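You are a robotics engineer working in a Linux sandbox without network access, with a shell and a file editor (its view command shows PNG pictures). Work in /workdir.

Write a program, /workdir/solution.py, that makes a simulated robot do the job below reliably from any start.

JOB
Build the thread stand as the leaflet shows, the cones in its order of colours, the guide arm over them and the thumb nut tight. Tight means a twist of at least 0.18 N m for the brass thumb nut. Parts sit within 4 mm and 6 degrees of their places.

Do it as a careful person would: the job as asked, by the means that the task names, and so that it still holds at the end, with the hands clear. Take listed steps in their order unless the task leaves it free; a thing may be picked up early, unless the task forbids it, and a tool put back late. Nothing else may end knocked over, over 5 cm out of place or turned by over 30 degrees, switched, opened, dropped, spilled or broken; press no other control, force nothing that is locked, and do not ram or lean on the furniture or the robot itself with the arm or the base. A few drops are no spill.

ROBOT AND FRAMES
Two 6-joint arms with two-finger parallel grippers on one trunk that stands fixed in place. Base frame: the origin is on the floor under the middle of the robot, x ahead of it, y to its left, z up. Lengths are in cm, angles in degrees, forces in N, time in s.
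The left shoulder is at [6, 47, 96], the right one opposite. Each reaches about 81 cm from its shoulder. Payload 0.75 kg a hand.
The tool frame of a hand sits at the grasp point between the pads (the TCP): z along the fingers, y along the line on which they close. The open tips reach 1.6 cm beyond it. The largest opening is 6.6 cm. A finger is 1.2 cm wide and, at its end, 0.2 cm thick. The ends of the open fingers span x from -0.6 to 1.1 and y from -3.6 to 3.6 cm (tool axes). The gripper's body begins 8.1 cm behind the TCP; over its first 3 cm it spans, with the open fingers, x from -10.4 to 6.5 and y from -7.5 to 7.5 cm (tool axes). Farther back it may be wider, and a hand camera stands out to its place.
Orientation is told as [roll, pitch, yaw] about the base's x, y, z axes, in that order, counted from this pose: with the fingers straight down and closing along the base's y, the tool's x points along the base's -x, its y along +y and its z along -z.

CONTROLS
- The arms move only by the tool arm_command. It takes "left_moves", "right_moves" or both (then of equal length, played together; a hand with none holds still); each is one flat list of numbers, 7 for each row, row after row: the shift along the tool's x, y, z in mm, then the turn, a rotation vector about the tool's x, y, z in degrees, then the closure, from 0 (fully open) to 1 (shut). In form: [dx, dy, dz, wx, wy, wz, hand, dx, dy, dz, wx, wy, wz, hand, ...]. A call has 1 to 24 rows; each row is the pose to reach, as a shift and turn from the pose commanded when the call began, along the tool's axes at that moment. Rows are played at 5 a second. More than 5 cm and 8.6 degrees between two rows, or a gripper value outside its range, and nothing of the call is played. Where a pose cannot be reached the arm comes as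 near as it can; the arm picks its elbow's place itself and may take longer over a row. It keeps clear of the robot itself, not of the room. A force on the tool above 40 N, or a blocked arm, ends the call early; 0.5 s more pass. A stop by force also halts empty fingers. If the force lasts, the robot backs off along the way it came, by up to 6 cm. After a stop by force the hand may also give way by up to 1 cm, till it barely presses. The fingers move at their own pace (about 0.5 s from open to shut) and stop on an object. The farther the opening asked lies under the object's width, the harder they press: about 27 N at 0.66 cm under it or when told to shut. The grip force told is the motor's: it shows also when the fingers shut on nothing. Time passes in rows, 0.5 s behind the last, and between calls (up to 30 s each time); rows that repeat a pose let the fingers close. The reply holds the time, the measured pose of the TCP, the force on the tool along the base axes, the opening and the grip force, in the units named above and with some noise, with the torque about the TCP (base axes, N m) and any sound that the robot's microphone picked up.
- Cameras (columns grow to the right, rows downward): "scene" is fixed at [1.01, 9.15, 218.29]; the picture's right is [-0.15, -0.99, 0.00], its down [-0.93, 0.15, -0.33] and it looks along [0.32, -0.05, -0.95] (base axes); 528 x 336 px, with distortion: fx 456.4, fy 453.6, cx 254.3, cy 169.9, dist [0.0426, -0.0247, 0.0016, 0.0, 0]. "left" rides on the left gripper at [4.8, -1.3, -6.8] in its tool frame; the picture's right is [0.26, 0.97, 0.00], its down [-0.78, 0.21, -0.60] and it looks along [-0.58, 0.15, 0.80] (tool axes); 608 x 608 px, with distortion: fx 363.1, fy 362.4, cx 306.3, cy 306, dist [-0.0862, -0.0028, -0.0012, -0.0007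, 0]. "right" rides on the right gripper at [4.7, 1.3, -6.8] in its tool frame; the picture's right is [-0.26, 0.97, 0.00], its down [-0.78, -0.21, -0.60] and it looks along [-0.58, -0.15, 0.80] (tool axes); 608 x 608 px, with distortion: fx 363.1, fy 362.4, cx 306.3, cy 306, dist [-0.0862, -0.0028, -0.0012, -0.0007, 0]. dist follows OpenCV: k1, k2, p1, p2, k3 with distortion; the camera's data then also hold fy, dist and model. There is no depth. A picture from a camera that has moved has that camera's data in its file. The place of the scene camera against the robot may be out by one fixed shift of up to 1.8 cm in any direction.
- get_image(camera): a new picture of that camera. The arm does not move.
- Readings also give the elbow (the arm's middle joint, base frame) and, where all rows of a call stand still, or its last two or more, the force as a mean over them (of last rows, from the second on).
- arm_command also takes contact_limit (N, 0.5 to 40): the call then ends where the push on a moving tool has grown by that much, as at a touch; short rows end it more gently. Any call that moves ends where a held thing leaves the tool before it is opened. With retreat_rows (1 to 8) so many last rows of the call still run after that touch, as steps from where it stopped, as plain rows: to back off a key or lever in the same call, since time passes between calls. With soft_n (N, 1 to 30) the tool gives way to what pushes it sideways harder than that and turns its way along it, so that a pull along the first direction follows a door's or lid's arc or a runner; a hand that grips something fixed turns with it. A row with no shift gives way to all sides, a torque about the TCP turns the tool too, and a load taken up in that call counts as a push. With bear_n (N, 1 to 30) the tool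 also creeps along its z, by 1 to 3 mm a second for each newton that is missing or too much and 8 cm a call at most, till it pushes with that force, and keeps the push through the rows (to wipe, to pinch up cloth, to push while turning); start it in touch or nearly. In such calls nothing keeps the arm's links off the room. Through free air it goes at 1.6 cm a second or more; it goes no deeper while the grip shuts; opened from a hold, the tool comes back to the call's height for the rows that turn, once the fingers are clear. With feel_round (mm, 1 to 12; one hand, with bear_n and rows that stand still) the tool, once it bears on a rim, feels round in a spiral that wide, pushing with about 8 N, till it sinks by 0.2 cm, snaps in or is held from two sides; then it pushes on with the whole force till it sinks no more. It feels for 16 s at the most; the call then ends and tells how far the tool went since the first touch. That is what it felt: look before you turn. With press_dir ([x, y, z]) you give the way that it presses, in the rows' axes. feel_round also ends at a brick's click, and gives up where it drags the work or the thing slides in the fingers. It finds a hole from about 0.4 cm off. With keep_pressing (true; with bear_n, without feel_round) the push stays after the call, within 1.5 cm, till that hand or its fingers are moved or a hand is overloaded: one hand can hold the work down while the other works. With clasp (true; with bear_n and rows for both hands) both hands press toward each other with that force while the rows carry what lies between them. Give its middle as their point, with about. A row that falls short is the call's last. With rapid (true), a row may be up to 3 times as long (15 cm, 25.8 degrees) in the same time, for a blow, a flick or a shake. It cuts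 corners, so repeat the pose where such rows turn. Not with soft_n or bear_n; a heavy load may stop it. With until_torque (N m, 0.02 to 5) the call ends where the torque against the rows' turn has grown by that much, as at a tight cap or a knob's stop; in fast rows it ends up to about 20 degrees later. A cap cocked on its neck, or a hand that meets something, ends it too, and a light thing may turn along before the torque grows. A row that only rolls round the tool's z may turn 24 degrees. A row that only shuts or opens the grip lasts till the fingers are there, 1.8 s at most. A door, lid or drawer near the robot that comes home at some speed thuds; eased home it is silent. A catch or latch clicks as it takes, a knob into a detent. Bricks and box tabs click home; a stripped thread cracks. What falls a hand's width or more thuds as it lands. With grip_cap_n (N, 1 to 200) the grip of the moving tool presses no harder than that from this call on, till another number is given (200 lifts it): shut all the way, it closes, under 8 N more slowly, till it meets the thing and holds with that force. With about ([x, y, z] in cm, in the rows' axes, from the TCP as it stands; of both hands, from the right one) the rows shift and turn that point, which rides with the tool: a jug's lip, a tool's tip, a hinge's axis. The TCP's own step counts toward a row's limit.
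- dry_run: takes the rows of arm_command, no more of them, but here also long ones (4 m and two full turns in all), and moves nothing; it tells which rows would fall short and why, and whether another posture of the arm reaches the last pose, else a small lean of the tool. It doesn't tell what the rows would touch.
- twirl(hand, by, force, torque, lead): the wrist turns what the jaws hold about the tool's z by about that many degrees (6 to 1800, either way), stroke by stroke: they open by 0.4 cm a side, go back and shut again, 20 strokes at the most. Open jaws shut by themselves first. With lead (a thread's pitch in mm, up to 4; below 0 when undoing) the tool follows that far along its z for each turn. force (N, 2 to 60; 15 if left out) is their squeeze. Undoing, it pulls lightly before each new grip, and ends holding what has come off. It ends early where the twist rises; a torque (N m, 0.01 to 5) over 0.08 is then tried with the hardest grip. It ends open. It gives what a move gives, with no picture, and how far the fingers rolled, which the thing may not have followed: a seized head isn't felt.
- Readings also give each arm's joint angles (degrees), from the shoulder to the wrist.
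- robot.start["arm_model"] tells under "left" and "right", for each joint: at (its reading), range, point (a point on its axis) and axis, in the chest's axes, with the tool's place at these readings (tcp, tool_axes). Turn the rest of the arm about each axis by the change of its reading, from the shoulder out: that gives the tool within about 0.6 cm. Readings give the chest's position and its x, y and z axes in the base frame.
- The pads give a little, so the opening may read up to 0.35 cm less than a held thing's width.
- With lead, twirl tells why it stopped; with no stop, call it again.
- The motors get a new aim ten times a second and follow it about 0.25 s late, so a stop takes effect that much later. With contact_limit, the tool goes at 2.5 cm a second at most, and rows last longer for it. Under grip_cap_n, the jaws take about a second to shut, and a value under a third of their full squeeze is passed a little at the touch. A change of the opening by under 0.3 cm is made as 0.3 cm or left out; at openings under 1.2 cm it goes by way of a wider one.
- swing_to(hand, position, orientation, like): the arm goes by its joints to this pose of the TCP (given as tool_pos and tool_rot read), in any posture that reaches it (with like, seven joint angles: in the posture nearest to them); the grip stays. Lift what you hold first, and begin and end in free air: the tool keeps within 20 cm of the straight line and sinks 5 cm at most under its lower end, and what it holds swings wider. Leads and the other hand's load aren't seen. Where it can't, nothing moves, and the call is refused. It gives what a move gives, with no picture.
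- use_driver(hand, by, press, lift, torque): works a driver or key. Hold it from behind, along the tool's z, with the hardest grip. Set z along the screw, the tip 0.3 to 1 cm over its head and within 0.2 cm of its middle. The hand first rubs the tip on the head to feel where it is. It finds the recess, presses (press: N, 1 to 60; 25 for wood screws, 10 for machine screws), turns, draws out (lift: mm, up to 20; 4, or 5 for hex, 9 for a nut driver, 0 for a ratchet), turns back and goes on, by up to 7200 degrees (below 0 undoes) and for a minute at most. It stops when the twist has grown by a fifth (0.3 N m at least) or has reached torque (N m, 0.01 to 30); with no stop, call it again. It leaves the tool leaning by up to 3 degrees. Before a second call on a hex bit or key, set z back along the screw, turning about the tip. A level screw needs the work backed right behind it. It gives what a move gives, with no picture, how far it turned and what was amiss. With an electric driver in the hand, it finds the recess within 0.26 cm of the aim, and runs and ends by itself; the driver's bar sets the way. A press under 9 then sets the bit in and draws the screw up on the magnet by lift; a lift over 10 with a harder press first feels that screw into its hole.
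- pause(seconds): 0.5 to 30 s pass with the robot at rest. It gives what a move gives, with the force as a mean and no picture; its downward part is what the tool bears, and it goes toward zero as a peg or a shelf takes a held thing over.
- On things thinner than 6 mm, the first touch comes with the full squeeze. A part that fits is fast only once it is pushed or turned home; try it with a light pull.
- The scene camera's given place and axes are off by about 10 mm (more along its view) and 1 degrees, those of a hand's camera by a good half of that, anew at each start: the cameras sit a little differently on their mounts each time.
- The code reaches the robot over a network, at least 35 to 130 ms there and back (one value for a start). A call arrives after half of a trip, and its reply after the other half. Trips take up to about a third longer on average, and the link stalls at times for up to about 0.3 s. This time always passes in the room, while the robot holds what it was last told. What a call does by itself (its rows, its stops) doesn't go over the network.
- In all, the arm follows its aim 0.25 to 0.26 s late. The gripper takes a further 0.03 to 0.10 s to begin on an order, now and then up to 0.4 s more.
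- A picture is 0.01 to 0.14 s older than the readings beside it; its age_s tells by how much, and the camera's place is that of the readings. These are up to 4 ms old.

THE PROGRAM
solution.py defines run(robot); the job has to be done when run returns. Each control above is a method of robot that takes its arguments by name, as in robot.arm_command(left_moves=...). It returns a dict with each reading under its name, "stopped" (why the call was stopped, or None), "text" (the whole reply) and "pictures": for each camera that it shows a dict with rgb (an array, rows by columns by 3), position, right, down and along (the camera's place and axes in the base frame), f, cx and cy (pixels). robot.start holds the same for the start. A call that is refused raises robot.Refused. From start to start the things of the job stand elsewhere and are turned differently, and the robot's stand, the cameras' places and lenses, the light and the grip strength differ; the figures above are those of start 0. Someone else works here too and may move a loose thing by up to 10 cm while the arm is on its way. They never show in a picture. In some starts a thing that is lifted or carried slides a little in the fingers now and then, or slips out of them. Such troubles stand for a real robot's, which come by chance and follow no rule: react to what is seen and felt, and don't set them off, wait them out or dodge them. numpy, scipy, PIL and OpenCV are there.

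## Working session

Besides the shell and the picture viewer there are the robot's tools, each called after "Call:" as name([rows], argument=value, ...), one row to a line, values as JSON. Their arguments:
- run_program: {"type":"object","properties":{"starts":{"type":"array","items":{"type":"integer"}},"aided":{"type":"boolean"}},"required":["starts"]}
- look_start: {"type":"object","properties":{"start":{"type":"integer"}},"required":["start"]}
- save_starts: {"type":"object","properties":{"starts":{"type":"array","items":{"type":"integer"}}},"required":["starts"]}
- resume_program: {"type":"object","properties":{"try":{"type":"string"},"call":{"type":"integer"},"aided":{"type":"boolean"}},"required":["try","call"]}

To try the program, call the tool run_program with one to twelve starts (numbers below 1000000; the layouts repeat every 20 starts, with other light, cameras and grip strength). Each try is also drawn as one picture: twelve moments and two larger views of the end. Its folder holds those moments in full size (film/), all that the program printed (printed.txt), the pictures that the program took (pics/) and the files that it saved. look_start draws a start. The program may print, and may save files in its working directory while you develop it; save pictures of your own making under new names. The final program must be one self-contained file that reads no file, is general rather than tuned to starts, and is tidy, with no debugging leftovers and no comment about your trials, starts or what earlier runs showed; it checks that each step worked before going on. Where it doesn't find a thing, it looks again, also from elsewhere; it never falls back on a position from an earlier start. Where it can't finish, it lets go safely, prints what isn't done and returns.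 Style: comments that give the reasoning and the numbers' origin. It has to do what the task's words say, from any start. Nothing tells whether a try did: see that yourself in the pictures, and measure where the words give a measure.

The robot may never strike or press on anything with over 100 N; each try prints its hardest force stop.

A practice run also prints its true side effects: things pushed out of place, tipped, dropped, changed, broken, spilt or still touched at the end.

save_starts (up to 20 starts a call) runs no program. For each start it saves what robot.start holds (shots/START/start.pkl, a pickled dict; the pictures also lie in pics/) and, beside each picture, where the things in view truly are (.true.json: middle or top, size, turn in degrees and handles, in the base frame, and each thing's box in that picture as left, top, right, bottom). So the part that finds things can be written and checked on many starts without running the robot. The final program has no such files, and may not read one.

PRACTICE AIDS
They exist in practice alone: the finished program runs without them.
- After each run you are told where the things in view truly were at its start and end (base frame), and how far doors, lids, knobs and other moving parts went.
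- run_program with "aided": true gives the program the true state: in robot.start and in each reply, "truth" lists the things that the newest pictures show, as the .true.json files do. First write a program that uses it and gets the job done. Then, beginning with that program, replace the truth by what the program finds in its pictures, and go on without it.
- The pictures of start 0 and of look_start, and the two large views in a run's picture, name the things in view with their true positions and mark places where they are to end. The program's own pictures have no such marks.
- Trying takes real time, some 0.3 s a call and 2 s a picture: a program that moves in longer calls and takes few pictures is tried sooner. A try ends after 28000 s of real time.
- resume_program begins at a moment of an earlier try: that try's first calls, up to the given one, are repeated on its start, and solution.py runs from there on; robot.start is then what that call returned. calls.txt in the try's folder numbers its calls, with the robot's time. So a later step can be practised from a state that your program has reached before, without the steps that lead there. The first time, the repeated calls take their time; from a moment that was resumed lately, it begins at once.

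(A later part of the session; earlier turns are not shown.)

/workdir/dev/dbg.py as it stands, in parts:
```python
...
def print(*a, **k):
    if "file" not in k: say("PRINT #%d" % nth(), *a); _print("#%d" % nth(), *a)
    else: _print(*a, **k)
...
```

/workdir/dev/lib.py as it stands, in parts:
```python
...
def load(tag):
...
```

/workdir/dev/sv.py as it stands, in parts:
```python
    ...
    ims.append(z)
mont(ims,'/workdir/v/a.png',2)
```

Call:
run_program(starts=[200,201,202,203,204,205,206,207,208,209], aided=false)

```text
start 200: the program ran to its end; ended at 1493 s after 988 calls; force stops 0; side effects: none; picture: runs/032_start200/film.png
truly, at the start (base frame, cm): spindle middle [60.0, -20.0, 79.3], turned -90.0 degrees; cone dish middle [42.0, 20.7, 74.8], turned -111.0 degrees; tapered sleeve middle [40.0, 11.0, 75.6], turned 34.0 degrees; overlock cone middle [53.8, 30.5, 79.0], turned 179.0 degrees; spindle middle [60.0, -24.5, 79.3], turned -90.0 degrees; cone dish middle [52.2, 22.1, 74.8], turned 146.0 degrees; tapered sleeve middle [39.1, -9.7, 75.6], turned 115.0 degrees; overlock cone middle [69.3, 30.7, 79.0], turned 25.0 degrees; spindle middle [60.0, -29.0, 79.3], turned -90.0 degrees; cone dish middle [60.9, 20.5, 74.8], turned -90.0 degrees; tapered sleeve middle [45.4, 0.5, 75.6], turned 5.0 degrees; overlock cone middle [46.1, 32.0, 79.0], turned -91.0 degrees; square mast middle [60.0, -34.5, 85.6], turned -90.0 degrees; thread guide arm middle [45.7, -25.4, 74.9], turned -53.0 degrees; brass thumb nut middle [46.0, -9.4, 74.7], turned 38.0 degrees
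truly, at the end (base frame, cm): cone dish middle [54.5, 9.5, 78.0], turned -107.0 degrees; overlock cone middle [54.6, 9.3, 82.5], turned 160.0 degrees; cone dish middle [54.6, -9.5, 78.0], turned 39.0 degrees; overlock cone middle [54.7, 0.0, 82.5], turned -4.0 degrees; cone dish middle [54.6, 0.0, 78.0], turned -158.0 degrees; overlock cone middle [54.7, -9.4, 82.5], turned -119.0 degrees; square mast middle [60.4, 0.0, 86.0], turned -90.0 degrees; thread guide arm middle [57.5, 0.1, 94.9], turned -91.0 degrees; brass thumb nut middle [60.3, 0.0, 96.5], turned -4.0 degrees
truly, parts that move: light switch rocker turns from -7 (shut) to 7 (open) degrees: 7 at the start, 7 to 7 on the way, 7 at the end
the thumb nut holds a twist of 0.29 N m
the thread stand is built

start 201: the program ran to its end; ended at 999 s after 750 calls; force stops 0; side effects: none; picture: runs/032_start201/film.png
truly, at the start (base frame, cm): spindle middle [50.0, -25.0, 79.3], turned -90.0 degrees; cone dish middle [30.1, 15.9, 74.8], turned -172.0 degrees; tapered sleeve middle [27.2, 24.7, 75.6], turned -106.0 degrees; overlock cone middle [41.7, 26.7, 79.0], turned -18.0 degrees; spindle middle [50.0, -29.5, 79.3], turned -90.0 degrees; cone dish middle [39.1, 14.1, 74.8], turned -161.0 degrees; tapered sleeve middle [29.7, 4.7, 75.6], turned -28.0 degrees; overlock cone middle [62.7, 27.4, 79.0], turned 112.0 degrees; spindle middle [50.0, -34.0, 79.3], turned -90.0 degrees; cone dish middle [37.5, -0.3, 74.8], turned -108.0 degrees; tapered sleeve middle [46.8, 13.4, 75.6], turned -64.0 degrees; overlock cone middle [33.7, 24.3, 79.0], turned -96.0 degrees; square mast middle [50.0, -39.5, 85.6], turned -90.0 degrees; thread guide arm middle [40.6, -32.5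, 74.9], turned -102.0 degrees; brass thumb nut middle [33.4, -10.1, 74.7], turned 111.0 degrees; thread stand leaflet middle [64.5, -7.1, 87.3], turned -89.0 degrees
truly, at the end (base frame, cm): cone dish middle [44.5, -5.0, 78.0], turned 164.0 degrees; overlock cone middle [44.4, 4.5, 82.5], turned -36.0 degrees; cone dish middle [44.5, 4.5, 78.0], turned -163.0 degrees; overlock cone middle [44.4, -5.1, 82.5], turned 77.0 degrees; cone dish middle [44.5, -14.5, 78.0], turned -73.0 degrees; overlock cone middle [44.6, -14.5, 82.5], turned -128.0 degrees; square mast middle [50.4, -5.0, 86.0], turned -90.0 degrees; thread guide arm middle [47.5, -4.9, 94.8], turned -90.0 degrees; brass thumb nut middle [50.6, -4.7, 97.2], turned -24.0 degrees
truly, parts that move: light switch rocker turns from -7 (shut) to 7 (open) degrees: 7 at the start, 7 to 7 on the way, 7 at the end
the thumb nut slipped out of the right hand
the thumb nut slipped out of the right hand
the thumb nut slipped out of the right hand
the thumb nut isn't where it was
the thumb nut doesn't sit right
the thumb nut doesn't sit right
the thumb nut doesn't show on the stud
the thumb nut doesn't show on the stud
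the thumb nut doesn't show on the stud
the thumb nut doesn't show on the stud
the thumb nut doesn't show on the stud
giving up: too many tries have failed
not done: thumb nut: 0 of 1 in place; the thumb nut isn't tight

start 202: the program ran to its end; ended at 952 s after 691 calls; force stops 0; side effects: none; picture: runs/032_start202/film.png
truly, at the start (base frame, cm): spindle middle [55.0, -25.0, 79.3], turned -90.0 degrees; cone dish middle [35.6, 16.0, 74.8], turned -105.0 degrees; tapered sleeve middle [37.7, 8.3, 75.6], turned 40.0 degrees; overlock cone middle [51.6, 27.2, 79.0], turned -91.0 degrees; spindle middle [55.0, -29.5, 79.3], turned -90.0 degrees; cone dish middle [45.8, 11.8, 74.8], turned 36.0 degrees; tapered sleeve middle [42.7, -2.4, 75.6], turned -169.0 degrees; overlock cone middle [65.9, 26.5, 79.0], turned -68.0 degrees; spindle middle [55.0, -34.0, 79.3], turned -90.0 degrees; cone dish middle [55.1, 14.7, 74.8], turned -84.0 degrees; tapered sleeve middle [35.4, -19.3, 75.6], turned -134.0 degrees; overlock cone middle [42.1, 26.3, 79.0], turned -7.0 degrees; square mast middle [55.0, -39.5, 85.6], turned -90.0 degrees; thread guide arm middle [44.9, -27.7, 74.9], turned -84.0 degrees; brass thumb nut middle [37.1, 0.1, 74.7], turned -61.0 degrees
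truly, at the end (base frame, cm): cone dish middle [49.5, -14.5, 78.0], turned -145.0 degrees; overlock cone middle [49.6, 4.5, 82.5], turned -112.0 degrees; cone dish middle [49.6, -5.0, 78.0], turned 39.0 degrees; overlock cone middle [49.4, -5.0, 82.5], turned -99.0 degrees; cone dish middle [49.6, 4.5, 78.0], turned -95.0 degrees; overlock cone middle [49.3, -14.4, 82.5], turned -32.0 degrees; square mast middle [55.4, -5.0, 86.0], turned -90.0 degrees; thread guide arm middle [52.5, -4.9, 94.8], turned -90.0 degrees; brass thumb nut middle [37.7, -1.7, 75.4], turned 173.0 degrees
the thumb nut slipped out of the right hand
the thumb nut isn't where it was
the thumb nut isn't where it was
the thumb nut isn't where it was
the thumb nut isn't where it was
the thumb nut isn't where it was
the thumb nut isn't where it was
the thumb nut isn't where it was
the thumb nut isn't where it was
giving up: too many tries have failed
not done: thumb nut: 0 of 1 in place; the thumb nut isn't tight

start 203: the program ran to its end; ended at 1518 s after 1047 calls; force stops 0; side effects: none; picture: runs/032_start203/film.png
truly, at the start (base frame, cm): spindle middle [60.0, -20.0, 79.3], turned -90.0 degrees; cone dish middle [37.1, 10.9, 74.8], turned 164.0 degrees; tapered sleeve middle [46.4, 5.0, 75.6], turned -175.0 degrees; overlock cone middle [54.6, 36.5, 79.0], turned -105.0 degrees; spindle middle [60.0, -24.5, 79.3], turned -90.0 degrees; cone dish middle [43.6, 20.8, 74.8], turned 179.0 degrees; tapered sleeve middle [38.1, 0.0, 75.6], turned -109.0 degrees; overlock cone middle [76.9, 24.5, 79.0], turned 128.0 degrees; spindle middle [60.0, -29.0, 79.3], turned -90.0 degrees; cone dish middle [66.5, 20.4, 74.8], turned -73.0 degrees; tapered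 sleeve middle [46.2, -4.0, 75.6], turned 45.0 degrees; overlock cone middle [41.5, 30.8, 79.0], turned 89.0 degrees; square mast middle [60.0, -34.5, 85.6], turned -90.0 degrees; thread guide arm middle [48.4, -34.2, 74.9], turned -73.0 degrees; brass thumb nut middle [51.1, 17.7, 74.7], turned -170.0 degrees
truly, at the end (base frame, cm): cone dish middle [54.6, -9.5, 78.0], turned 146.0 degrees; overlock cone middle [54.5, 9.6, 82.5], turned -131.0 degrees; cone dish middle [54.6, 9.5, 78.0], turned 175.0 degrees; overlock cone middle [54.5, -0.1, 82.5], turned 126.0 degrees; cone dish middle [54.5, 0.0, 78.0], turned -94.0 degrees; overlock cone middle [54.5, -9.4, 82.5], turned 88.0 degrees; square mast middle [60.4, 0.0, 86.0], turned -90.0 degrees; thread guide arm middle [57.5, 0.0, 94.9], turned -91.0 degrees; brass thumb nut middle [60.2, 0.0, 96.5], turned 161.0 degrees
the guide arm slipped out of the right hand
the thumb nut holds a twist of 0.33 N m
the thread stand is built

start 204: the program ran to its end; ended at 1294 s after 849 calls; force stops 0; side effects: none; picture: runs/032_start204/film.png
truly, at the start (base frame, cm): spindle middle [50.0, -20.0, 79.3], turned -90.0 degrees; cone dish middle [32.0, 10.9, 74.8], turned -96.0 degrees; tapered sleeve middle [33.2, -11.3, 75.6], turned -33.0 degrees; overlock cone middle [44.3, 31.0, 79.0], turned -143.0 degrees; spindle middle [50.0, -24.5, 79.3], turned -90.0 degrees; cone dish middle [40.3, 16.5, 74.8], turned 1.0 degrees; tapered sleeve middle [30.0, -0.2, 75.6], turned 149.0 degrees; overlock cone middle [52.6, 31.7, 79.0], turned -88.0 degrees; spindle middle [50.0, -29.0, 79.3], turned -90.0 degrees; cone dish middle [48.5, 18.8, 74.8], turned -11.0 degrees; tapered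 sleeve middle [27.1, -17.0, 75.6], turned -10.0 degrees; overlock cone middle [30.3, 20.4, 79.0], turned -62.0 degrees; square mast middle [50.0, -34.5, 85.6], turned -90.0 degrees; thread guide arm middle [38.1, -28.3, 74.9], turned -97.0 degrees; brass thumb nut middle [31.4, -5.4, 74.7], turned -179.0 degrees; thread stand leaflet middle [64.7, 4.0, 87.3], turned -90.0 degrees
truly, at the end (base frame, cm): cone dish middle [44.5, -9.5, 78.0], turned -116.0 degrees; overlock cone middle [44.6, 9.6, 82.5], turned -163.0 degrees; cone dish middle [44.6, 0.0, 78.0], turned 17.0 degrees; overlock cone middle [44.4, 0.0, 82.5], turned -121.0 degrees; cone dish middle [44.6, 9.5, 78.0], turned -22.0 degrees; overlock cone middle [44.5, -9.3, 82.5], turned -93.0 degrees; square mast middle [50.5, 0.0, 86.0], turned 0.0 degrees; thread guide arm middle [47.7, 0.1, 94.9], turned -91.0 degrees; brass thumb nut middle [50.4, 0.0, 96.5], turned -153.0 degrees
truly, parts that move: light switch rocker turns from -7 (shut) to 7 (open) degrees: 7 at the start, 7 to 7 on the way, 7 at the end
the thumb nut holds a twist of 0.24 N m
the thread stand is built

start 205: the program ran to its end; ended at 1281 s after 890 calls; force stops 0; side effects: none; picture: runs/032_start205/film.png
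truly, at the start (base frame, cm): spindle middle [50.0, -15.0, 79.3], turned -90.0 degrees; cone dish middle [29.7, 16.6, 74.8], turned 21.0 degrees; tapered sleeve middle [29.7, -0.8, 75.6], turned 111.0 degrees; overlock cone middle [41.8, 35.5, 79.0], turned -167.0 degrees; spindle middle [50.0, -19.5, 79.3], turned -90.0 degrees; cone dish middle [32.8, 27.9, 74.8], turned -18.0 degrees; tapered sleeve middle [35.5, 9.1, 75.6], turned 74.0 degrees; overlock cone middle [61.3, 36.0, 79.0], turned -81.0 degrees; spindle middle [50.0, -24.0, 79.3], turned -90.0 degrees; cone dish middle [46.2, 26.4, 74.8], turned -71.0 degrees; tapered sleeve middle [29.6, 8.0, 75.6], turned 112.0 degrees; overlock cone middle [31.4, 37.1, 79.0], turned -2.0 degrees; square mast middle [50.0, -29.5, 85.6], turned -90.0 degrees; thread guide arm middle [34.5, -19.1, 74.9], turned 27.0 degrees; brass thumb nut middle [51.1, -7.9, 74.7], turned 66.0 degrees; thread stand leaflet middle [64.7, 9.0, 87.3], turned -90.0 degrees
truly, at the end (base frame, cm): cone dish middle [44.6, -4.5, 78.0], turned -1.0 degrees; overlock cone middle [44.6, 14.5, 82.5], turned 171.0 degrees; cone dish middle [44.6, 14.5, 78.0], turned -21.0 degrees; overlock cone middle [44.6, 4.9, 82.5], turned -105.0 degrees; cone dish middle [44.6, 5.0, 78.0], turned -92.0 degrees; overlock cone middle [44.6, -4.6, 82.5], turned 4.0 degrees; square mast middle [50.4, 5.0, 86.0], turned 89.0 degrees; thread guide arm middle [47.6, 5.1, 94.9], turned -92.0 degrees; brass thumb nut middle [50.4, 5.0, 96.5], turned 114.0 degrees
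truly, parts that move: light switch rocker turns from -7 (shut) to 7 (open) degrees: 7 at the start, 7 to 7 on the way, 7 at the end
the thumb nut holds a twist of 0.44 N m
the thread stand is built

start 206: the program ran to its end; ended at 1359 s after 903 calls; force stops 0; side effects: none; picture: runs/032_start206/film.png
truly, at the start (base frame, cm): spindle middle [55.0, -15.0, 79.3], turned -90.0 degrees; cone dish middle [35.4, 23.9, 74.8], turned -97.0 degrees; tapered sleeve middle [35.3, -7.1, 75.6], turned -22.0 degrees; overlock cone middle [51.1, 35.6, 79.0], turned 16.0 degrees; spindle middle [55.0, -19.5, 79.3], turned -90.0 degrees; cone dish middle [49.5, 26.1, 74.8], turned -88.0 degrees; tapered sleeve middle [37.2, -0.2, 75.6], turned -96.0 degrees; overlock cone middle [70.3, 32.5, 79.0], turned -118.0 degrees; spindle middle [55.0, -24.0, 79.3], turned -90.0 degrees; cone dish middle [35.7, 14.4, 74.8], turned -179.0 degrees; tapered sleeve middle [49.2, -28.7, 75.6], turned -34.0 degrees; overlock cone middle [40.3, 36.2, 79.0], turned 156.0 degrees; square mast middle [55.0, -29.5, 85.6], turned -90.0 degrees; thread guide arm middle [69.1, -31.5, 74.9], turned 94.0 degrees; brass thumb nut middle [43.0, -37.1, 74.7], turned 25.0 degrees
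truly, at the end (base frame, cm): cone dish middle [49.6, 14.5, 78.0], turned -96.0 degrees; overlock cone middle [49.5, 14.6, 82.5], turned -6.0 degrees; cone dish middle [49.6, -4.5, 78.0], turned -150.0 degrees; overlock cone middle [49.6, 5.1, 82.5], turned -136.0 degrees; cone dish middle [49.6, 5.0, 78.0], turned -174.0 degrees; overlock cone middle [49.7, -4.4, 82.5], turned 99.0 degrees; square mast middle [55.4, 5.0, 86.0], turned -90.0 degrees; thread guide arm middle [52.6, 5.1, 94.9], turned -91.0 degrees; brass thumb nut middle [55.3, 5.0, 96.5], turned 43.0 degrees
truly, parts that move: light switch rocker turns from -7 (shut) to 7 (open) degrees: 7 at the start, 7 to 7 on the way, 7 at the end
the sleeve isn't where it was
no clear way for the right arm; trying again
the thumb nut holds a twist of 0.39 N m
the thread stand is built

start 207: the program ran to its end; ended at 1246 s after 825 calls; force stops 0; side effects: none; picture: runs/032_start207/film.png
truly, at the start (base frame, cm): spindle middle [50.0, -25.0, 79.3], turned -90.0 degrees; cone dish middle [40.7, 25.6, 74.8], turned 0.0 degrees; tapered sleeve middle [33.4, 9.5, 75.6], turned -97.0 degrees; overlock cone middle [65.4, 26.2, 79.0], turned -110.0 degrees; spindle middle [50.0, -29.5, 79.3], turned -90.0 degrees; cone dish middle [42.3, 15.4, 74.8], turned -21.0 degrees; tapered sleeve middle [32.6, -14.4, 75.6], turned 167.0 degrees; overlock cone middle [51.6, 26.8, 79.0], turned -92.0 degrees; spindle middle [50.0, -34.0, 79.3], turned -90.0 degrees; cone dish middle [50.9, 15.5, 74.8], turned -90.0 degrees; tapered sleeve middle [32.5, -5.3, 75.6], turned -111.0 degrees; overlock cone middle [32.1, 20.8, 79.0], turned -104.0 degrees; square mast middle [50.0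, -39.5, 85.6], turned -90.0 degrees; thread guide arm middle [39.7, -29.8, 74.9], turned -80.0 degrees; brass thumb nut middle [29.6, -31.4, 74.7], turned -159.0 degrees; thread stand leaflet middle [64.7, -1.0, 87.3], turned -90.0 degrees
truly, at the end (base frame, cm): cone dish middle [44.5, -14.5, 78.0], turned -57.0 degrees; overlock cone middle [44.6, 4.4, 82.5], turned -123.0 degrees; cone dish middle [44.6, 4.5, 78.0], turned -27.0 degrees; overlock cone middle [44.5, -5.0, 82.5], turned -122.0 degrees; cone dish middle [44.5, -5.0, 78.0], turned -133.0 degrees; overlock cone middle [44.3, -14.6, 82.5], turned -103.0 degrees; square mast middle [50.4, -5.0, 86.0], turned -90.0 degrees; thread guide arm middle [47.5, -5.0, 94.8], turned -90.0 degrees; brass thumb nut middle [49.2, -19.2, 75.3], turned -136.0 degrees
truly, parts that move: light switch rocker turns from -7 (shut) to 7 (open) degrees: 7 at the start, 7 to 7 on the way, 7 at the end
the thumb nut slipped out of the right hand
no thumb nut is to be found for the open seats
no thumb nut is to be found for the open seats
no thumb nut is to be found for the open seats
no thumb nut is to be found for the open seats
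no thumb nut is to be found for the open seats
no thumb nut is to be found for the open seats
no thumb nut is to be found for the open seats
no thumb nut is to be found for the open seats
giving up: too many tries have failed
not done: thumb nut: 0 of 1 in place; the thumb nut isn't tight

start 208: the program ran to its end; ended at 1238 s after 860 calls; force stops 0; side effects: none; picture: runs/032_start208/film.png
truly, at the start (base frame, cm): spindle middle [50.0, -20.0, 79.3], turned -90.0 degrees; cone dish middle [31.7, 20.3, 74.8], turned 81.0 degrees; tapered sleeve middle [33.1, 8.8, 75.6], turned 61.0 degrees; overlock cone middle [43.2, 29.7, 79.0], turned -90.0 degrees; spindle middle [50.0, -24.5, 79.3], turned -90.0 degrees; cone dish middle [42.0, 20.9, 74.8], turned -9.0 degrees; tapered sleeve middle [33.8, -19.1, 75.6], turned 34.0 degrees; overlock cone middle [62.0, 30.2, 79.0], turned -85.0 degrees; spindle middle [50.0, -29.0, 79.3], turned -90.0 degrees; cone dish middle [50.1, 20.6, 74.8], turned -87.0 degrees; tapered sleeve middle [28.5, -5.3, 75.6], turned -94.0 degrees; overlock cone middle [34.8, 33.9, 79.0], turned -137.0 degrees; square mast middle [50.0, -34.5, 85.6], turned -90.0 degrees; thread guide arm middle [34.6, -32.8, 74.9], turned 145.0 degrees; brass thumb nut middle [34.2, -5.9, 74.7], turned -89.0 degrees; thread stand leaflet middle [64.7, 4.0, 87.3], turned -90.0 degrees
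truly, at the end (base frame, cm): cone dish middle [44.5, 0.0, 78.0], turned 76.0 degrees; overlock cone middle [44.5, 9.6, 82.5], turned -109.0 degrees; cone dish middle [44.5, -9.5, 78.0], turned -104.0 degrees; overlock cone middle [44.6, 0.1, 82.5], turned -45.0 degrees; cone dish middle [44.5, 9.6, 78.0], turned -101.0 degrees; overlock cone middle [44.5, -9.5, 82.5], turned -143.0 degrees; square mast middle [50.4, 0.0, 86.0], turned 0.0 degrees; thread guide arm middle [47.7, 0.1, 94.9], turned -91.0 degrees; brass thumb nut middle [50.4, 0.0, 96.5], turned -102.0 degrees
truly, parts that move: light switch rocker turns from -7 (shut) to 7 (open) degrees: 7 at the start, 7 to 7 on the way, 7 at the end
the dish isn't where it was
the thumb nut holds a twist of 0.28 N m
the thread stand is built

start 209: the program ran to its end; ended at 1269 s after 862 calls; force stops 0; side effects: none; picture: runs/032_start209/film.png
truly, at the start (base frame, cm): spindle middle [50.0, -20.0, 79.3], turned -90.0 degrees; cone dish middle [32.4, 20.4, 74.8], turned -57.0 degrees; tapered sleeve middle [36.9, 10.9, 75.6], turned 67.0 degrees; overlock cone middle [42.1, 30.5, 79.0], turned -79.0 degrees; spindle middle [50.0, -24.5, 79.3], turned -90.0 degrees; cone dish middle [42.2, 21.3, 74.8], turned -19.0 degrees; tapered sleeve middle [32.1, -2.9, 75.6], turned -77.0 degrees; overlock cone middle [52.7, 32.5, 79.0], turned 60.0 degrees; spindle middle [50.0, -29.0, 79.3], turned -90.0 degrees; cone dish middle [50.9, 20.5, 74.8], turned -90.0 degrees; tapered sleeve middle [36.0, -10.1, 75.6], turned 17.0 degrees; overlock cone middle [30.5, 31.8, 79.0], turned -91.0 degrees; square mast middle [50.0, -34.5, 85.6], turned -90.0 degrees; thread guide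 arm middle [38.2, -25.5, 74.9], turned 84.0 degrees; brass thumb nut middle [29.6, 8.5, 74.7], turned -142.0 degrees; thread stand leaflet middle [64.7, 4.0, 87.3], turned -90.0 degrees
truly, at the end (base frame, cm): cone dish middle [44.5, 0.0, 78.0], turned -63.0 degrees; overlock cone middle [44.5, 9.5, 82.5], turned -99.0 degrees; cone dish middle [44.5, 9.5, 78.0], turned -24.0 degrees; overlock cone middle [44.3, 0.0, 82.5], turned 26.0 degrees; cone dish middle [44.5, -9.5, 78.0], turned -166.0 degrees; overlock cone middle [44.6, -9.5, 82.5], turned -139.0 degrees; square mast middle [50.4, 0.0, 86.0], turned -1.0 degrees; thread guide arm middle [47.6, 0.1, 94.9], turned -92.0 degrees; brass thumb nut middle [50.4, 0.0, 96.5], turned 151.0 degrees
the thumb nut holds a twist of 0.30 N m
the thread stand is built
```

```bash
cd /workdir; ls runs/032_start201 runs/032_start201/film; ls runs/032_start201/pics | wc -l; ls runs/032_start201/pics | tail -5; tail -3 runs/032_start201/calls.txt; cat runs/032_start201/pics/$(ls runs/032_start201/pics | grep json | tail -1); cat runs/032_start201/printed.txt
```

```text
runs/032_start201:
calls.txt
film
film.png
pics
printed.txt
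solution.py

runs/032_start201/film:
00_0s.png
01_42s.png
02_80s.png
03_123s.png
04_175s.png
05_253s.png
06_315s.png
07_440s.png
08_610s.png
09_791s.png
10_879s.png
11_999s.png
612
797_right.png
799_left.json
799_left.png
802_right.json
802_right.png
747 996.3 s swing_to
748 996.3 s get_image
749 999.1 s swing_to
{"position": [20.07, -24.71, 101.57], "right": [-0.4684, 0.8502, 0.24], "down": [0.375, -0.0546, 0.9255], "along": [0.8, 0.5235, -0.2932], "f": 363.1, "cx": 306.3, "cy": 306.0, "fy": 362.4, "dist": [-0.0862, -0.0028, -0.0012, -0.0007, 0], "model": "radial", "age_s": 0.027}the thumb nut slipped out of the right hand
the thumb nut slipped out of the right hand
the thumb nut slipped out of the right hand
the thumb nut isn't where it was
the thumb nut doesn't sit right
the thumb nut doesn't sit right
the thumb nut doesn't show on the stud
the thumb nut doesn't show on the stud
the thumb nut doesn't show on the stud
the thumb nut doesn't show on the stud
the thumb nut doesn't show on the stud
giving up: too many tries have failed
not done: thumb nut: 0 of 1 in place; the thumb nut isn't tight
```

View /workdir/runs/032_start202/film.png

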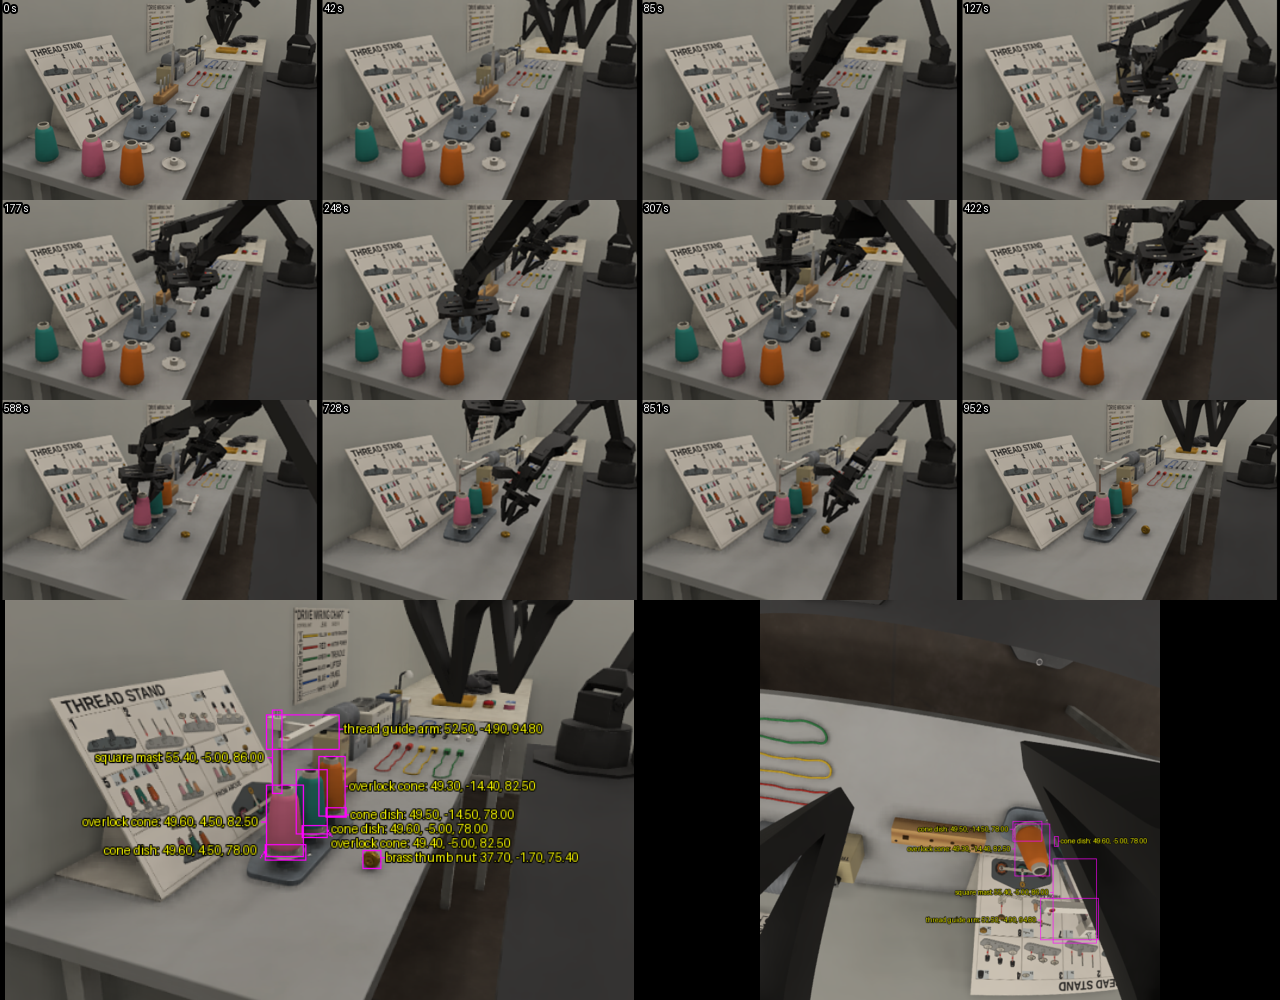

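```bash
cd /workdir; cat > dev/pl.py <<'E'
"""list pictures of a clean run: pl.py RUN first last"""
import sys,glob,json,os
run=sys.argv[1]; a,b=int(sys.argv[2]),int(sys.argv[3])
fs=sorted(glob.glob(f'/workdir/runs/{run}/pics/*.png'),key=lambda f:int(os.path.basename(f).split('_')[0]))
calls=[l.split() for l in open(f'/workdir/runs/{run}/calls.txt')]
imgs=[c for c in calls if c[-1]=='get_image']
fs=[f for f in fs if int(os.path.basename(f).split('_')[0])>0]
print(len(fs),len(imgs))
for f,c in zip(fs,imgs):
    n=int(os.path.basename(f).split('_')[0])
    if a<=n<=b:
        j=json.load(open(f[:-3]+'json')); print(os.path.basename(f),c[0],c[1],j['position'],j['along'])
E
python dev/pl.py 032_start202 560 640; python dev/pl.py 032_start201 540 700;  python dev/pl.py 032_start207 540 620
```

```text
269 269
562_right.png 510 693.1 [43.48, -3.28, 102.12] [0.9674, -0.0723, -0.2428]
563_left.png 511 693.2 [52.63, 18.45, 109.3] [0.1146, -0.9756, -0.1872]
565_right.png 513 696.1 [43.47, -3.34, 100.75] [0.9672, -0.0703, -0.2443]
566_left.png 514 696.2 [52.61, 18.46, 109.36] [0.1147, -0.9757, -0.1868]
570_right.png 518 700.6 [43.47, -3.43, 100.81] [0.967, -0.0672, -0.2457]
571_left.png 519 700.7 [52.59, 18.47, 109.4] [0.1149, -0.9757, -0.1866]
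575_right.png 523 704.8 [43.46, -3.67, 100.45] [0.9689, -0.055, -0.2411]
576_left.png 524 704.9 [52.57, 18.46, 109.43] [0.1151, -0.9757, -0.1864]
580_right.png 528 709.1 [43.43, -3.52, 100.86] [0.9687, -0.0529, -0.2427]
581_left.png 529 709.2 [52.55, 18.47, 109.47] [0.1153, -0.9757, -0.1861]
583_right.png 531 712.0 [43.4, -3.52, 99.61] [0.9671, -0.0575, -0.2478]
584_left.png 532 712.1 [52.55, 18.48, 109.5] [0.1149, -0.9759, -0.1859]
586_right.png 534 714.4 [43.43, -3.49, 98.74] [0.9678, -0.0568, -0.2451]
587_left.png 535 714.5 [52.55, 18.48, 109.52] [0.115, -0.9759, -0.1857]
590_right.png 538 719.4 [43.41, -3.63, 102.93] [0.9681, -0.0704, -0.2405]
591_left.png 539 719.5 [52.55, 18.49, 109.58] [0.1153, -0.9759, -0.1855]
598_right.png 545 730.5 [30.21, -3.65, 83.6] [0.7069, 0.5888, -0.392]
600_right.png 547 732.6 [30.18, -3.67, 81.38] [0.7048, 0.5896, -0.3945]
605_right.png 552 737.6 [30.08, -3.63, 79.71] [0.705, 0.5944, -0.3869]
613_left.png 560 751.2 [24.1, 14.78, 91.36] [0.6162, -0.5825, -0.5301]
617_right.png 564 756.7 [15.08, -12.69, 96.25] [0.7044, 0.5447, -0.455]
619_left.png 566 759.5 [32.69, 19.46, 91.38] [0.244, -0.8478, -0.471]
626_right.png 572 769.0 [29.77, -4.62, 83.68] [0.8222, 0.4055, -0.3994]
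629_right.png 575 773.1 [18.33, 2.91, 91.19] [0.8774, -0.1228, -0.4638]
632_left.png 578 777.0 [45.36, 22.23, 96.58] [-0.2325, -0.8793, -0.4159]
638_right.png 584 786.3 [29.42, -4.49, 83.69] [0.8256, 0.3977, -0.4004]
303 303
540_right.png 493 677.8 [41.1, -4.21, 103.99] [0.7596, -0.1598, -0.6305]
541_left.png 494 677.8 [48.39, 17.42, 108.53] [0.1053, -0.9654, -0.2388]
544_right.png 497 681.0 [41.15, -4.15, 104.52] [0.7604, -0.1623, -0.6289]
545_left.png 498 681.0 [48.38, 17.42, 108.57] [0.1053, -0.9655, -0.2384]
547_right.png 500 684.1 [41.08, -4.12, 103.26] [0.7611, -0.1579, -0.6291]
548_left.png 501 684.1 [48.35, 17.42, 108.65] [0.1057, -0.9656, -0.2376]
552_right.png 505 688.7 [41.33, -3.93, 103.26] [0.7547, -0.176, -0.632]
553_left.png 506 688.8 [48.36, 17.44, 108.71] [0.1059, -0.9658, -0.2368]
555_right.png 508 691.2 [41.27, -3.87, 103.34] [0.7526, -0.1836, -0.6324]
556_left.png 509 691.2 [48.35, 17.44, 108.75] [0.106, -0.9659, -0.2365]
558_right.png 511 694.7 [41.23, -3.66, 102.1] [0.7501, -0.1804, -0.6362]
559_left.png 512 694.8 [48.31, 17.44, 108.81] [0.106, -0.9658, -0.2366]
561_right.png 514 697.6 [41.26, -3.56, 101.24] [0.7488, -0.193, -0.6341]
562_left.png 515 697.7 [48.3, 17.44, 108.85] [0.1061, -0.9658, -0.2363]
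565_right.png 518 702.5 [41.09, -3.51, 106.4] [0.7521, -0.187, -0.632]
566_left.png 519 702.5 [48.3, 17.45, 108.89] [0.1063, -0.966, -0.2357]
574_right.png 526 715.7 [28.63, -14.83, 85.01] [0.6436, 0.5123, -0.5686]
576_right.png 528 718.0 [28.65, -14.9, 82.85] [0.6477, 0.5089, -0.567]
579_right.png 531 720.9 [28.66, -14.98, 80.95] [0.6451, 0.5027, -0.5753]
582_right.png 534 724.5 [28.63, -14.88, 83.95] [0.6433, 0.5079, -0.5729]
587_right.png 539 731.5 [19.35, -23.25, 91.31] [0.6714, 0.536, -0.5118]
591_right.png 543 737.9 [31.44, -15.4, 83.67] [0.8096, -0.338, -0.4799]
593_right.png 545 739.9 [31.65, -15.09, 81.54] [0.8069, -0.347, -0.478]
595_right.png 547 741.8 [31.7, -15.05, 80.0] [0.8093, -0.3438, -0.4763]
598_right.png 550 745.5 [31.88, -14.85, 82.97] [0.8194, -0.332, -0.4674]
605_right.png 556 755.7 [23.47, -31.39, 91.28] [0.266, 0.8368, -0.4785]
610_right.png 561 764.2 [20.03, -13.23, 84.66] [0.7595, 0.2877, -0.5834]
612_right.png 563 766.2 [19.95, -12.87, 82.41] [0.7614, 0.285, -0.5823]
614_right.png 565 768.4 [19.98, -12.81, 81.03] [0.7618, 0.2867, -0.581]
620_right.png 571 777.0 [15.03, -16.29, 96.91] [0.5359, 0.3191, -0.7817]
625_right.png 576 783.9 [20.11, -12.2, 84.91] [0.7582, 0.2926, -0.5827]
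629_right.png 580 789.5 [28.0, -8.7, 84.74] [0.5914, 0.5665, -0.5739]
632_right.png 582 791.5 [28.25, -8.57, 82.76] [0.5894, 0.5645, -0.5779]
634_right.png 584 793.2 [28.47, -8.53, 81.06] [0.5926, 0.5692, -0.5699]
637_right.png 587 796.7 [28.51, -8.54, 83.93] [0.593, 0.5703, -0.5684]
642_right.png 592 804.1 [44.62, -9.26, 105.67] [0.7117, 0.436, -0.5507]
643_left.png 593 804.1 [39.81, 10.35, 100.52] [0.5977, -0.7998, -0.0542]
647_right.png 597 809.5 [44.5, -9.33, 104.34] [0.7156, 0.4374, -0.5446]
648_left.png 598 809.5 [39.8, 10.34, 100.44] [0.5981, -0.7996, -0.0557]
650_right.png 600 812.6 [44.61, -9.27, 103.75] [0.7141, 0.4365, -0.5473]
651_left.png 601 812.7 [39.8, 10.35, 100.4] [0.5981, -0.7995, -0.0563]
653_right.png 603 815.3 [44.57, -9.34, 103.43] [0.7088, 0.432, -0.5577]
654_left.png 604 815.4 [39.8, 10.37, 100.39] [0.5977, -0.7997, -0.0569]
657_right.png 607 819.5 [44.5, -9.47, 107.19] [0.6991, 0.4365, -0.5664]
658_left.png 608 819.6 [39.8, 10.37, 100.36] [0.5978, -0.7997, -0.0575]
663_right.png 613 827.8 [44.26, -9.43, 105.42] [0.7552, 0.4698, -0.4571]
665_right.png 615 829.6 [44.34, -9.5, 103.33] [0.7579, 0.4661, -0.4564]
670_right.png 619 833.4 [44.21, -9.63, 101.42] [0.7594, 0.4622, -0.4579]
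673_right.png 622 837.1 [44.14, -9.66, 104.62] [0.7571, 0.4616, -0.4622]
675_right.png 624 838.6 [44.17, -9.7, 104.86] [0.7459, 0.4683, -0.4735]
676_left.png 625 838.7 [39.96, 10.12, 101.42] [0.5932, -0.8042, -0.0371]
680_right.png 629 843.3 [44.24, -9.71, 103.62] [0.7426, 0.4675, -0.4795]
681_left.png 630 843.4 [39.97, 10.13, 101.54] [0.5929, -0.8045, -0.0349]
683_right.png 632 846.4 [44.29, -9.7, 102.51] [0.7452, 0.4677, -0.4754]
684_left.png 633 846.5 [39.96, 10.12, 101.6] [0.593, -0.8045, -0.0331]
686_right.png 635 848.9 [44.32, -9.66, 102.52] [0.743, 0.4662, -0.4802]
687_left.png 636 849.0 [39.96, 10.12, 101.65] [0.593, -0.8046, -0.0321]
690_right.png 639 853.1 [44.39, -9.51, 106.27] [0.7454, 0.4696, -0.4731]
691_left.png 640 853.2 [39.97, 10.15, 101.75] [0.593, -0.8047, -0.0309]
694_right.png 643 857.4 [44.31, -9.43, 105.24] [0.7549, 0.4727, -0.4548]
696_right.png 645 859.0 [44.19, -9.48, 103.06] [0.7576, 0.467, -0.4561]
698_right.png 647 860.8 [44.16, -9.49, 101.58] [0.7606, 0.4682, -0.4498]
370 370
540_left.png 493 710.2 [26.9, 0.42, 102.02] [0.9794, -0.1793, -0.0934]
544_right.png 497 716.3 [43.65, -13.75, 104.87] [0.1239, 0.7463, -0.654]
545_left.png 498 716.4 [26.87, 0.43, 102.13] [0.9794, -0.1799, -0.0926]
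549_right.png 502 721.0 [43.62, -13.78, 105.06] [0.1269, 0.7476, -0.652]
550_left.png 503 721.1 [26.9, 0.45, 102.21] [0.9794, -0.1802, -0.0917]
555_right.png 507 726.3 [43.62, -13.81, 104.8] [0.1268, 0.7397, -0.6609]
556_left.png 508 726.4 [26.87, 0.44, 102.25] [0.9794, -0.1804, -0.0907]
558_right.png 510 729.6 [43.61, -13.75, 103.61] [0.1298, 0.7421, -0.6577]
559_left.png 511 729.7 [26.87, 0.44, 102.28] [0.9794, -0.1806, -0.0902]
561_right.png 513 732.8 [43.6, -13.8, 103.72] [0.1305, 0.7448, -0.6544]
562_left.png 514 732.9 [26.89, 0.46, 102.36] [0.9794, -0.181, -0.0899]
564_right.png 516 736.5 [43.65, -13.79, 102.21] [0.1334, 0.7414, -0.6578]
565_left.png 517 736.6 [26.89, 0.46, 102.4] [0.9794, -0.1812, -0.0895]
567_right.png 519 739.7 [43.61, -13.78, 101.55] [0.132, 0.7429, -0.6563]
568_left.png 520 739.8 [26.86, 0.49, 102.41] [0.9794, -0.1811, -0.0894]
571_right.png 523 745.5 [43.67, -13.89, 106.38] [0.1302, 0.7458, -0.6532]
572_left.png 524 745.6 [26.86, 0.49, 102.46] [0.9794, -0.1813, -0.0888]
579_right.png 531 762.8 [23.3, -29.58, 83.68] [0.8862, -0.2242, -0.4055]
582_right.png 533 765.0 [23.25, -29.69, 81.39] [0.8855, -0.2266, -0.4057]
586_right.png 537 768.8 [23.19, -29.74, 79.69] [0.8916, -0.2129, -0.3995]
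589_right.png 540 772.5 [23.01, -29.9, 82.61] [0.8869, -0.2211, -0.4059]
594_right.png 545 781.5 [24.53, -31.99, 90.89] [0.7972, 0.309, -0.5186]
597_left.png 548 786.5 [22.62, -8.42, 96.8] [0.6342, -0.5615, -0.5315]
599_right.png 550 789.9 [30.28, -39.72, 90.92] [0.5114, 0.6889, -0.5138]
601_left.png 552 792.8 [27.24, -3.94, 96.27] [0.4831, -0.7075, -0.5159]
604_left.png 555 799.1 [28.98, 8.27, 116.05] [0.4328, -0.0004, -0.9014]
606_left.png 557 801.9 [28.82, 10.81, 109.01] [0.7905, -0.0579, -0.6097]
608_left.png 559 804.0 [22.67, 26.72, 112.6] [0.5394, -0.3434, -0.7689]
611_left.png 561 806.1 [28.39, 26.01, 118.38] [0.355, 0.1052, -0.929]
613_left.png 563 808.3 [43.27, 29.36, 116.83] [0.4865, 0.068, -0.871]
615_left.png 565 812.7 [48.37, 28.1, 114.75] [0.1236, -0.4727, -0.8726]
618_right.png 568 820.7 [28.99, -8.14, 115.11] [0.4753, -0.0942, -0.8748]
620_right.png 570 823.5 [29.19, -10.71, 108.59] [0.8278, -0.0036, -0.5609]
```

```bash
cd /workdir; cat > dev/pm.py <<'E'
"""montage of raw pictures: pm.py cols scale RUN:n,n,n ... (rotated 180)"""
import sys,glob,cv2,numpy as np
cols,sc=int(sys.argv[1]),float(sys.argv[2]); ims=[]
for a in sys.argv[3:]:
    run,ns=a.split(':')
    for n in ns.split(','):
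        f=glob.glob(f'/workdir/runs/{run}/pics/{int(n):03d}_*.png')[0]
        im=cv2.resize(cv2.imread(f)[::-1,::-1],None,fx=sc,fy=sc,interpolation=cv2.INTER_AREA)
        cv2.putText(im,run[-3:]+':'+n,(5,20),0,0.6,(0,255,255),2); ims.append(im)
while len(ims)%cols: ims.append(0*ims[0])
cv2.imwrite('/workdir/v/a.png',np.vstack([np.hstack(ims[i:i+cols]) for i in range(0,len(ims),cols)]))
E
python dev/pm.py 4 0.72 032_start202:598,600,605,626 032_start207:579,582,586,589 032_start201:579,582,595,598; sed -n 545,562p runs/032_start202/calls.txt | tr '\n' ';'; echo; sed -n 531,547p runs/032_start207/calls.txt | tr '\n' ';'; echo; sed -n 526,592p runs/032_start201/calls.txt | tr '\n' ';'
```

```text
545 730.5 s get_image;546 732.5 s arm_command;547 732.6 s get_image;548 734.4 s arm_command;549 735.4 s arm_command;550 736.4 s arm_command;551 737.5 s arm_command;552 737.6 s get_image;553 739.7 s arm_command;554 741.6 s arm_command;555 743.1 s arm_command;556 746.9 s swing_to;557 748.4 s swing_to;558 749.8 s swing_to;559 751.1 s swing_to;560 751.2 s get_image;561 753.9 s swing_to;562 755.2 s swing_to;
531 762.8 s get_image;532 764.9 s arm_command;533 765.0 s get_image;534 766.7 s arm_command;535 767.7 s arm_command;536 768.7 s arm_command;537 768.8 s get_image;538 770.6 s arm_command;539 772.5 s arm_command;540 772.5 s get_image;541 775.4 s swing_to;542 777.6 s arm_command;543 779.6 s swing_to;544 781.4 s arm_command;545 781.5 s get_image;546 784.4 s swing_to;547 786.4 s arm_command;
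526 715.7 s get_image;527 717.9 s arm_command;528 718.0 s get_image;529 719.9 s arm_command;530 720.8 s arm_command;531 720.9 s get_image;532 722.9 s arm_command;533 724.5 s arm_command;534 724.5 s get_image;535 727.2 s swing_to;536 728.6 s arm_command;537 730.1 s swing_to;538 731.5 s arm_command;539 731.5 s get_image;540 734.8 s arm_command;541 736.8 s swing_to;542 737.8 s swing_to;543 737.9 s get_image;544 739.8 s arm_command;545 739.9 s get_image;546 741.7 s arm_command;547 741.8 s get_image;548 743.7 s arm_command;549 745.5 s arm_command;550 745.5 s get_image;551 748.5 s swing_to;552 750.3 s swing_to;553 751.6 s arm_command;554 754.3 s swing_to;555 755.6 s arm_command;556 755.7 s get_image;557 759.7 s arm_command;558 762.3 s swing_to;559 763.3 s swing_to;560 764.2 s swing_to;561 764.2 s get_image;562 766.2 s arm_command;563 766.2 s get_image;564 768.3 s arm_command;565 768.4 s get_image;566 770.4 s arm_command;567 772.5 s arm_command;568 773.9 s arm_command;569 775.6 s swing_to;570 777.0 s arm_command;571 777.0 s get_image;572 780.5 s arm_command;573 782.0 s swing_to;574 783.0 s swing_to;575 783.9 s swing_to;576 783.9 s get_image;577 787.6 s swing_to;578 788.6 s swing_to;579 789.5 s swing_to;580 789.5 s get_image;581 791.5 s arm_command;582 791.5 s get_image;583 793.2 s arm_command;584 793.2 s get_image;585 795.1 s arm_command;586 796.7 s arm_command;587 796.7 s get_image;588 799.9 s swing_to;589 801.8 s swing_to;590 803.1 s swing_to;591 804.0 s swing_to;592 804.1 s get_image;
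```

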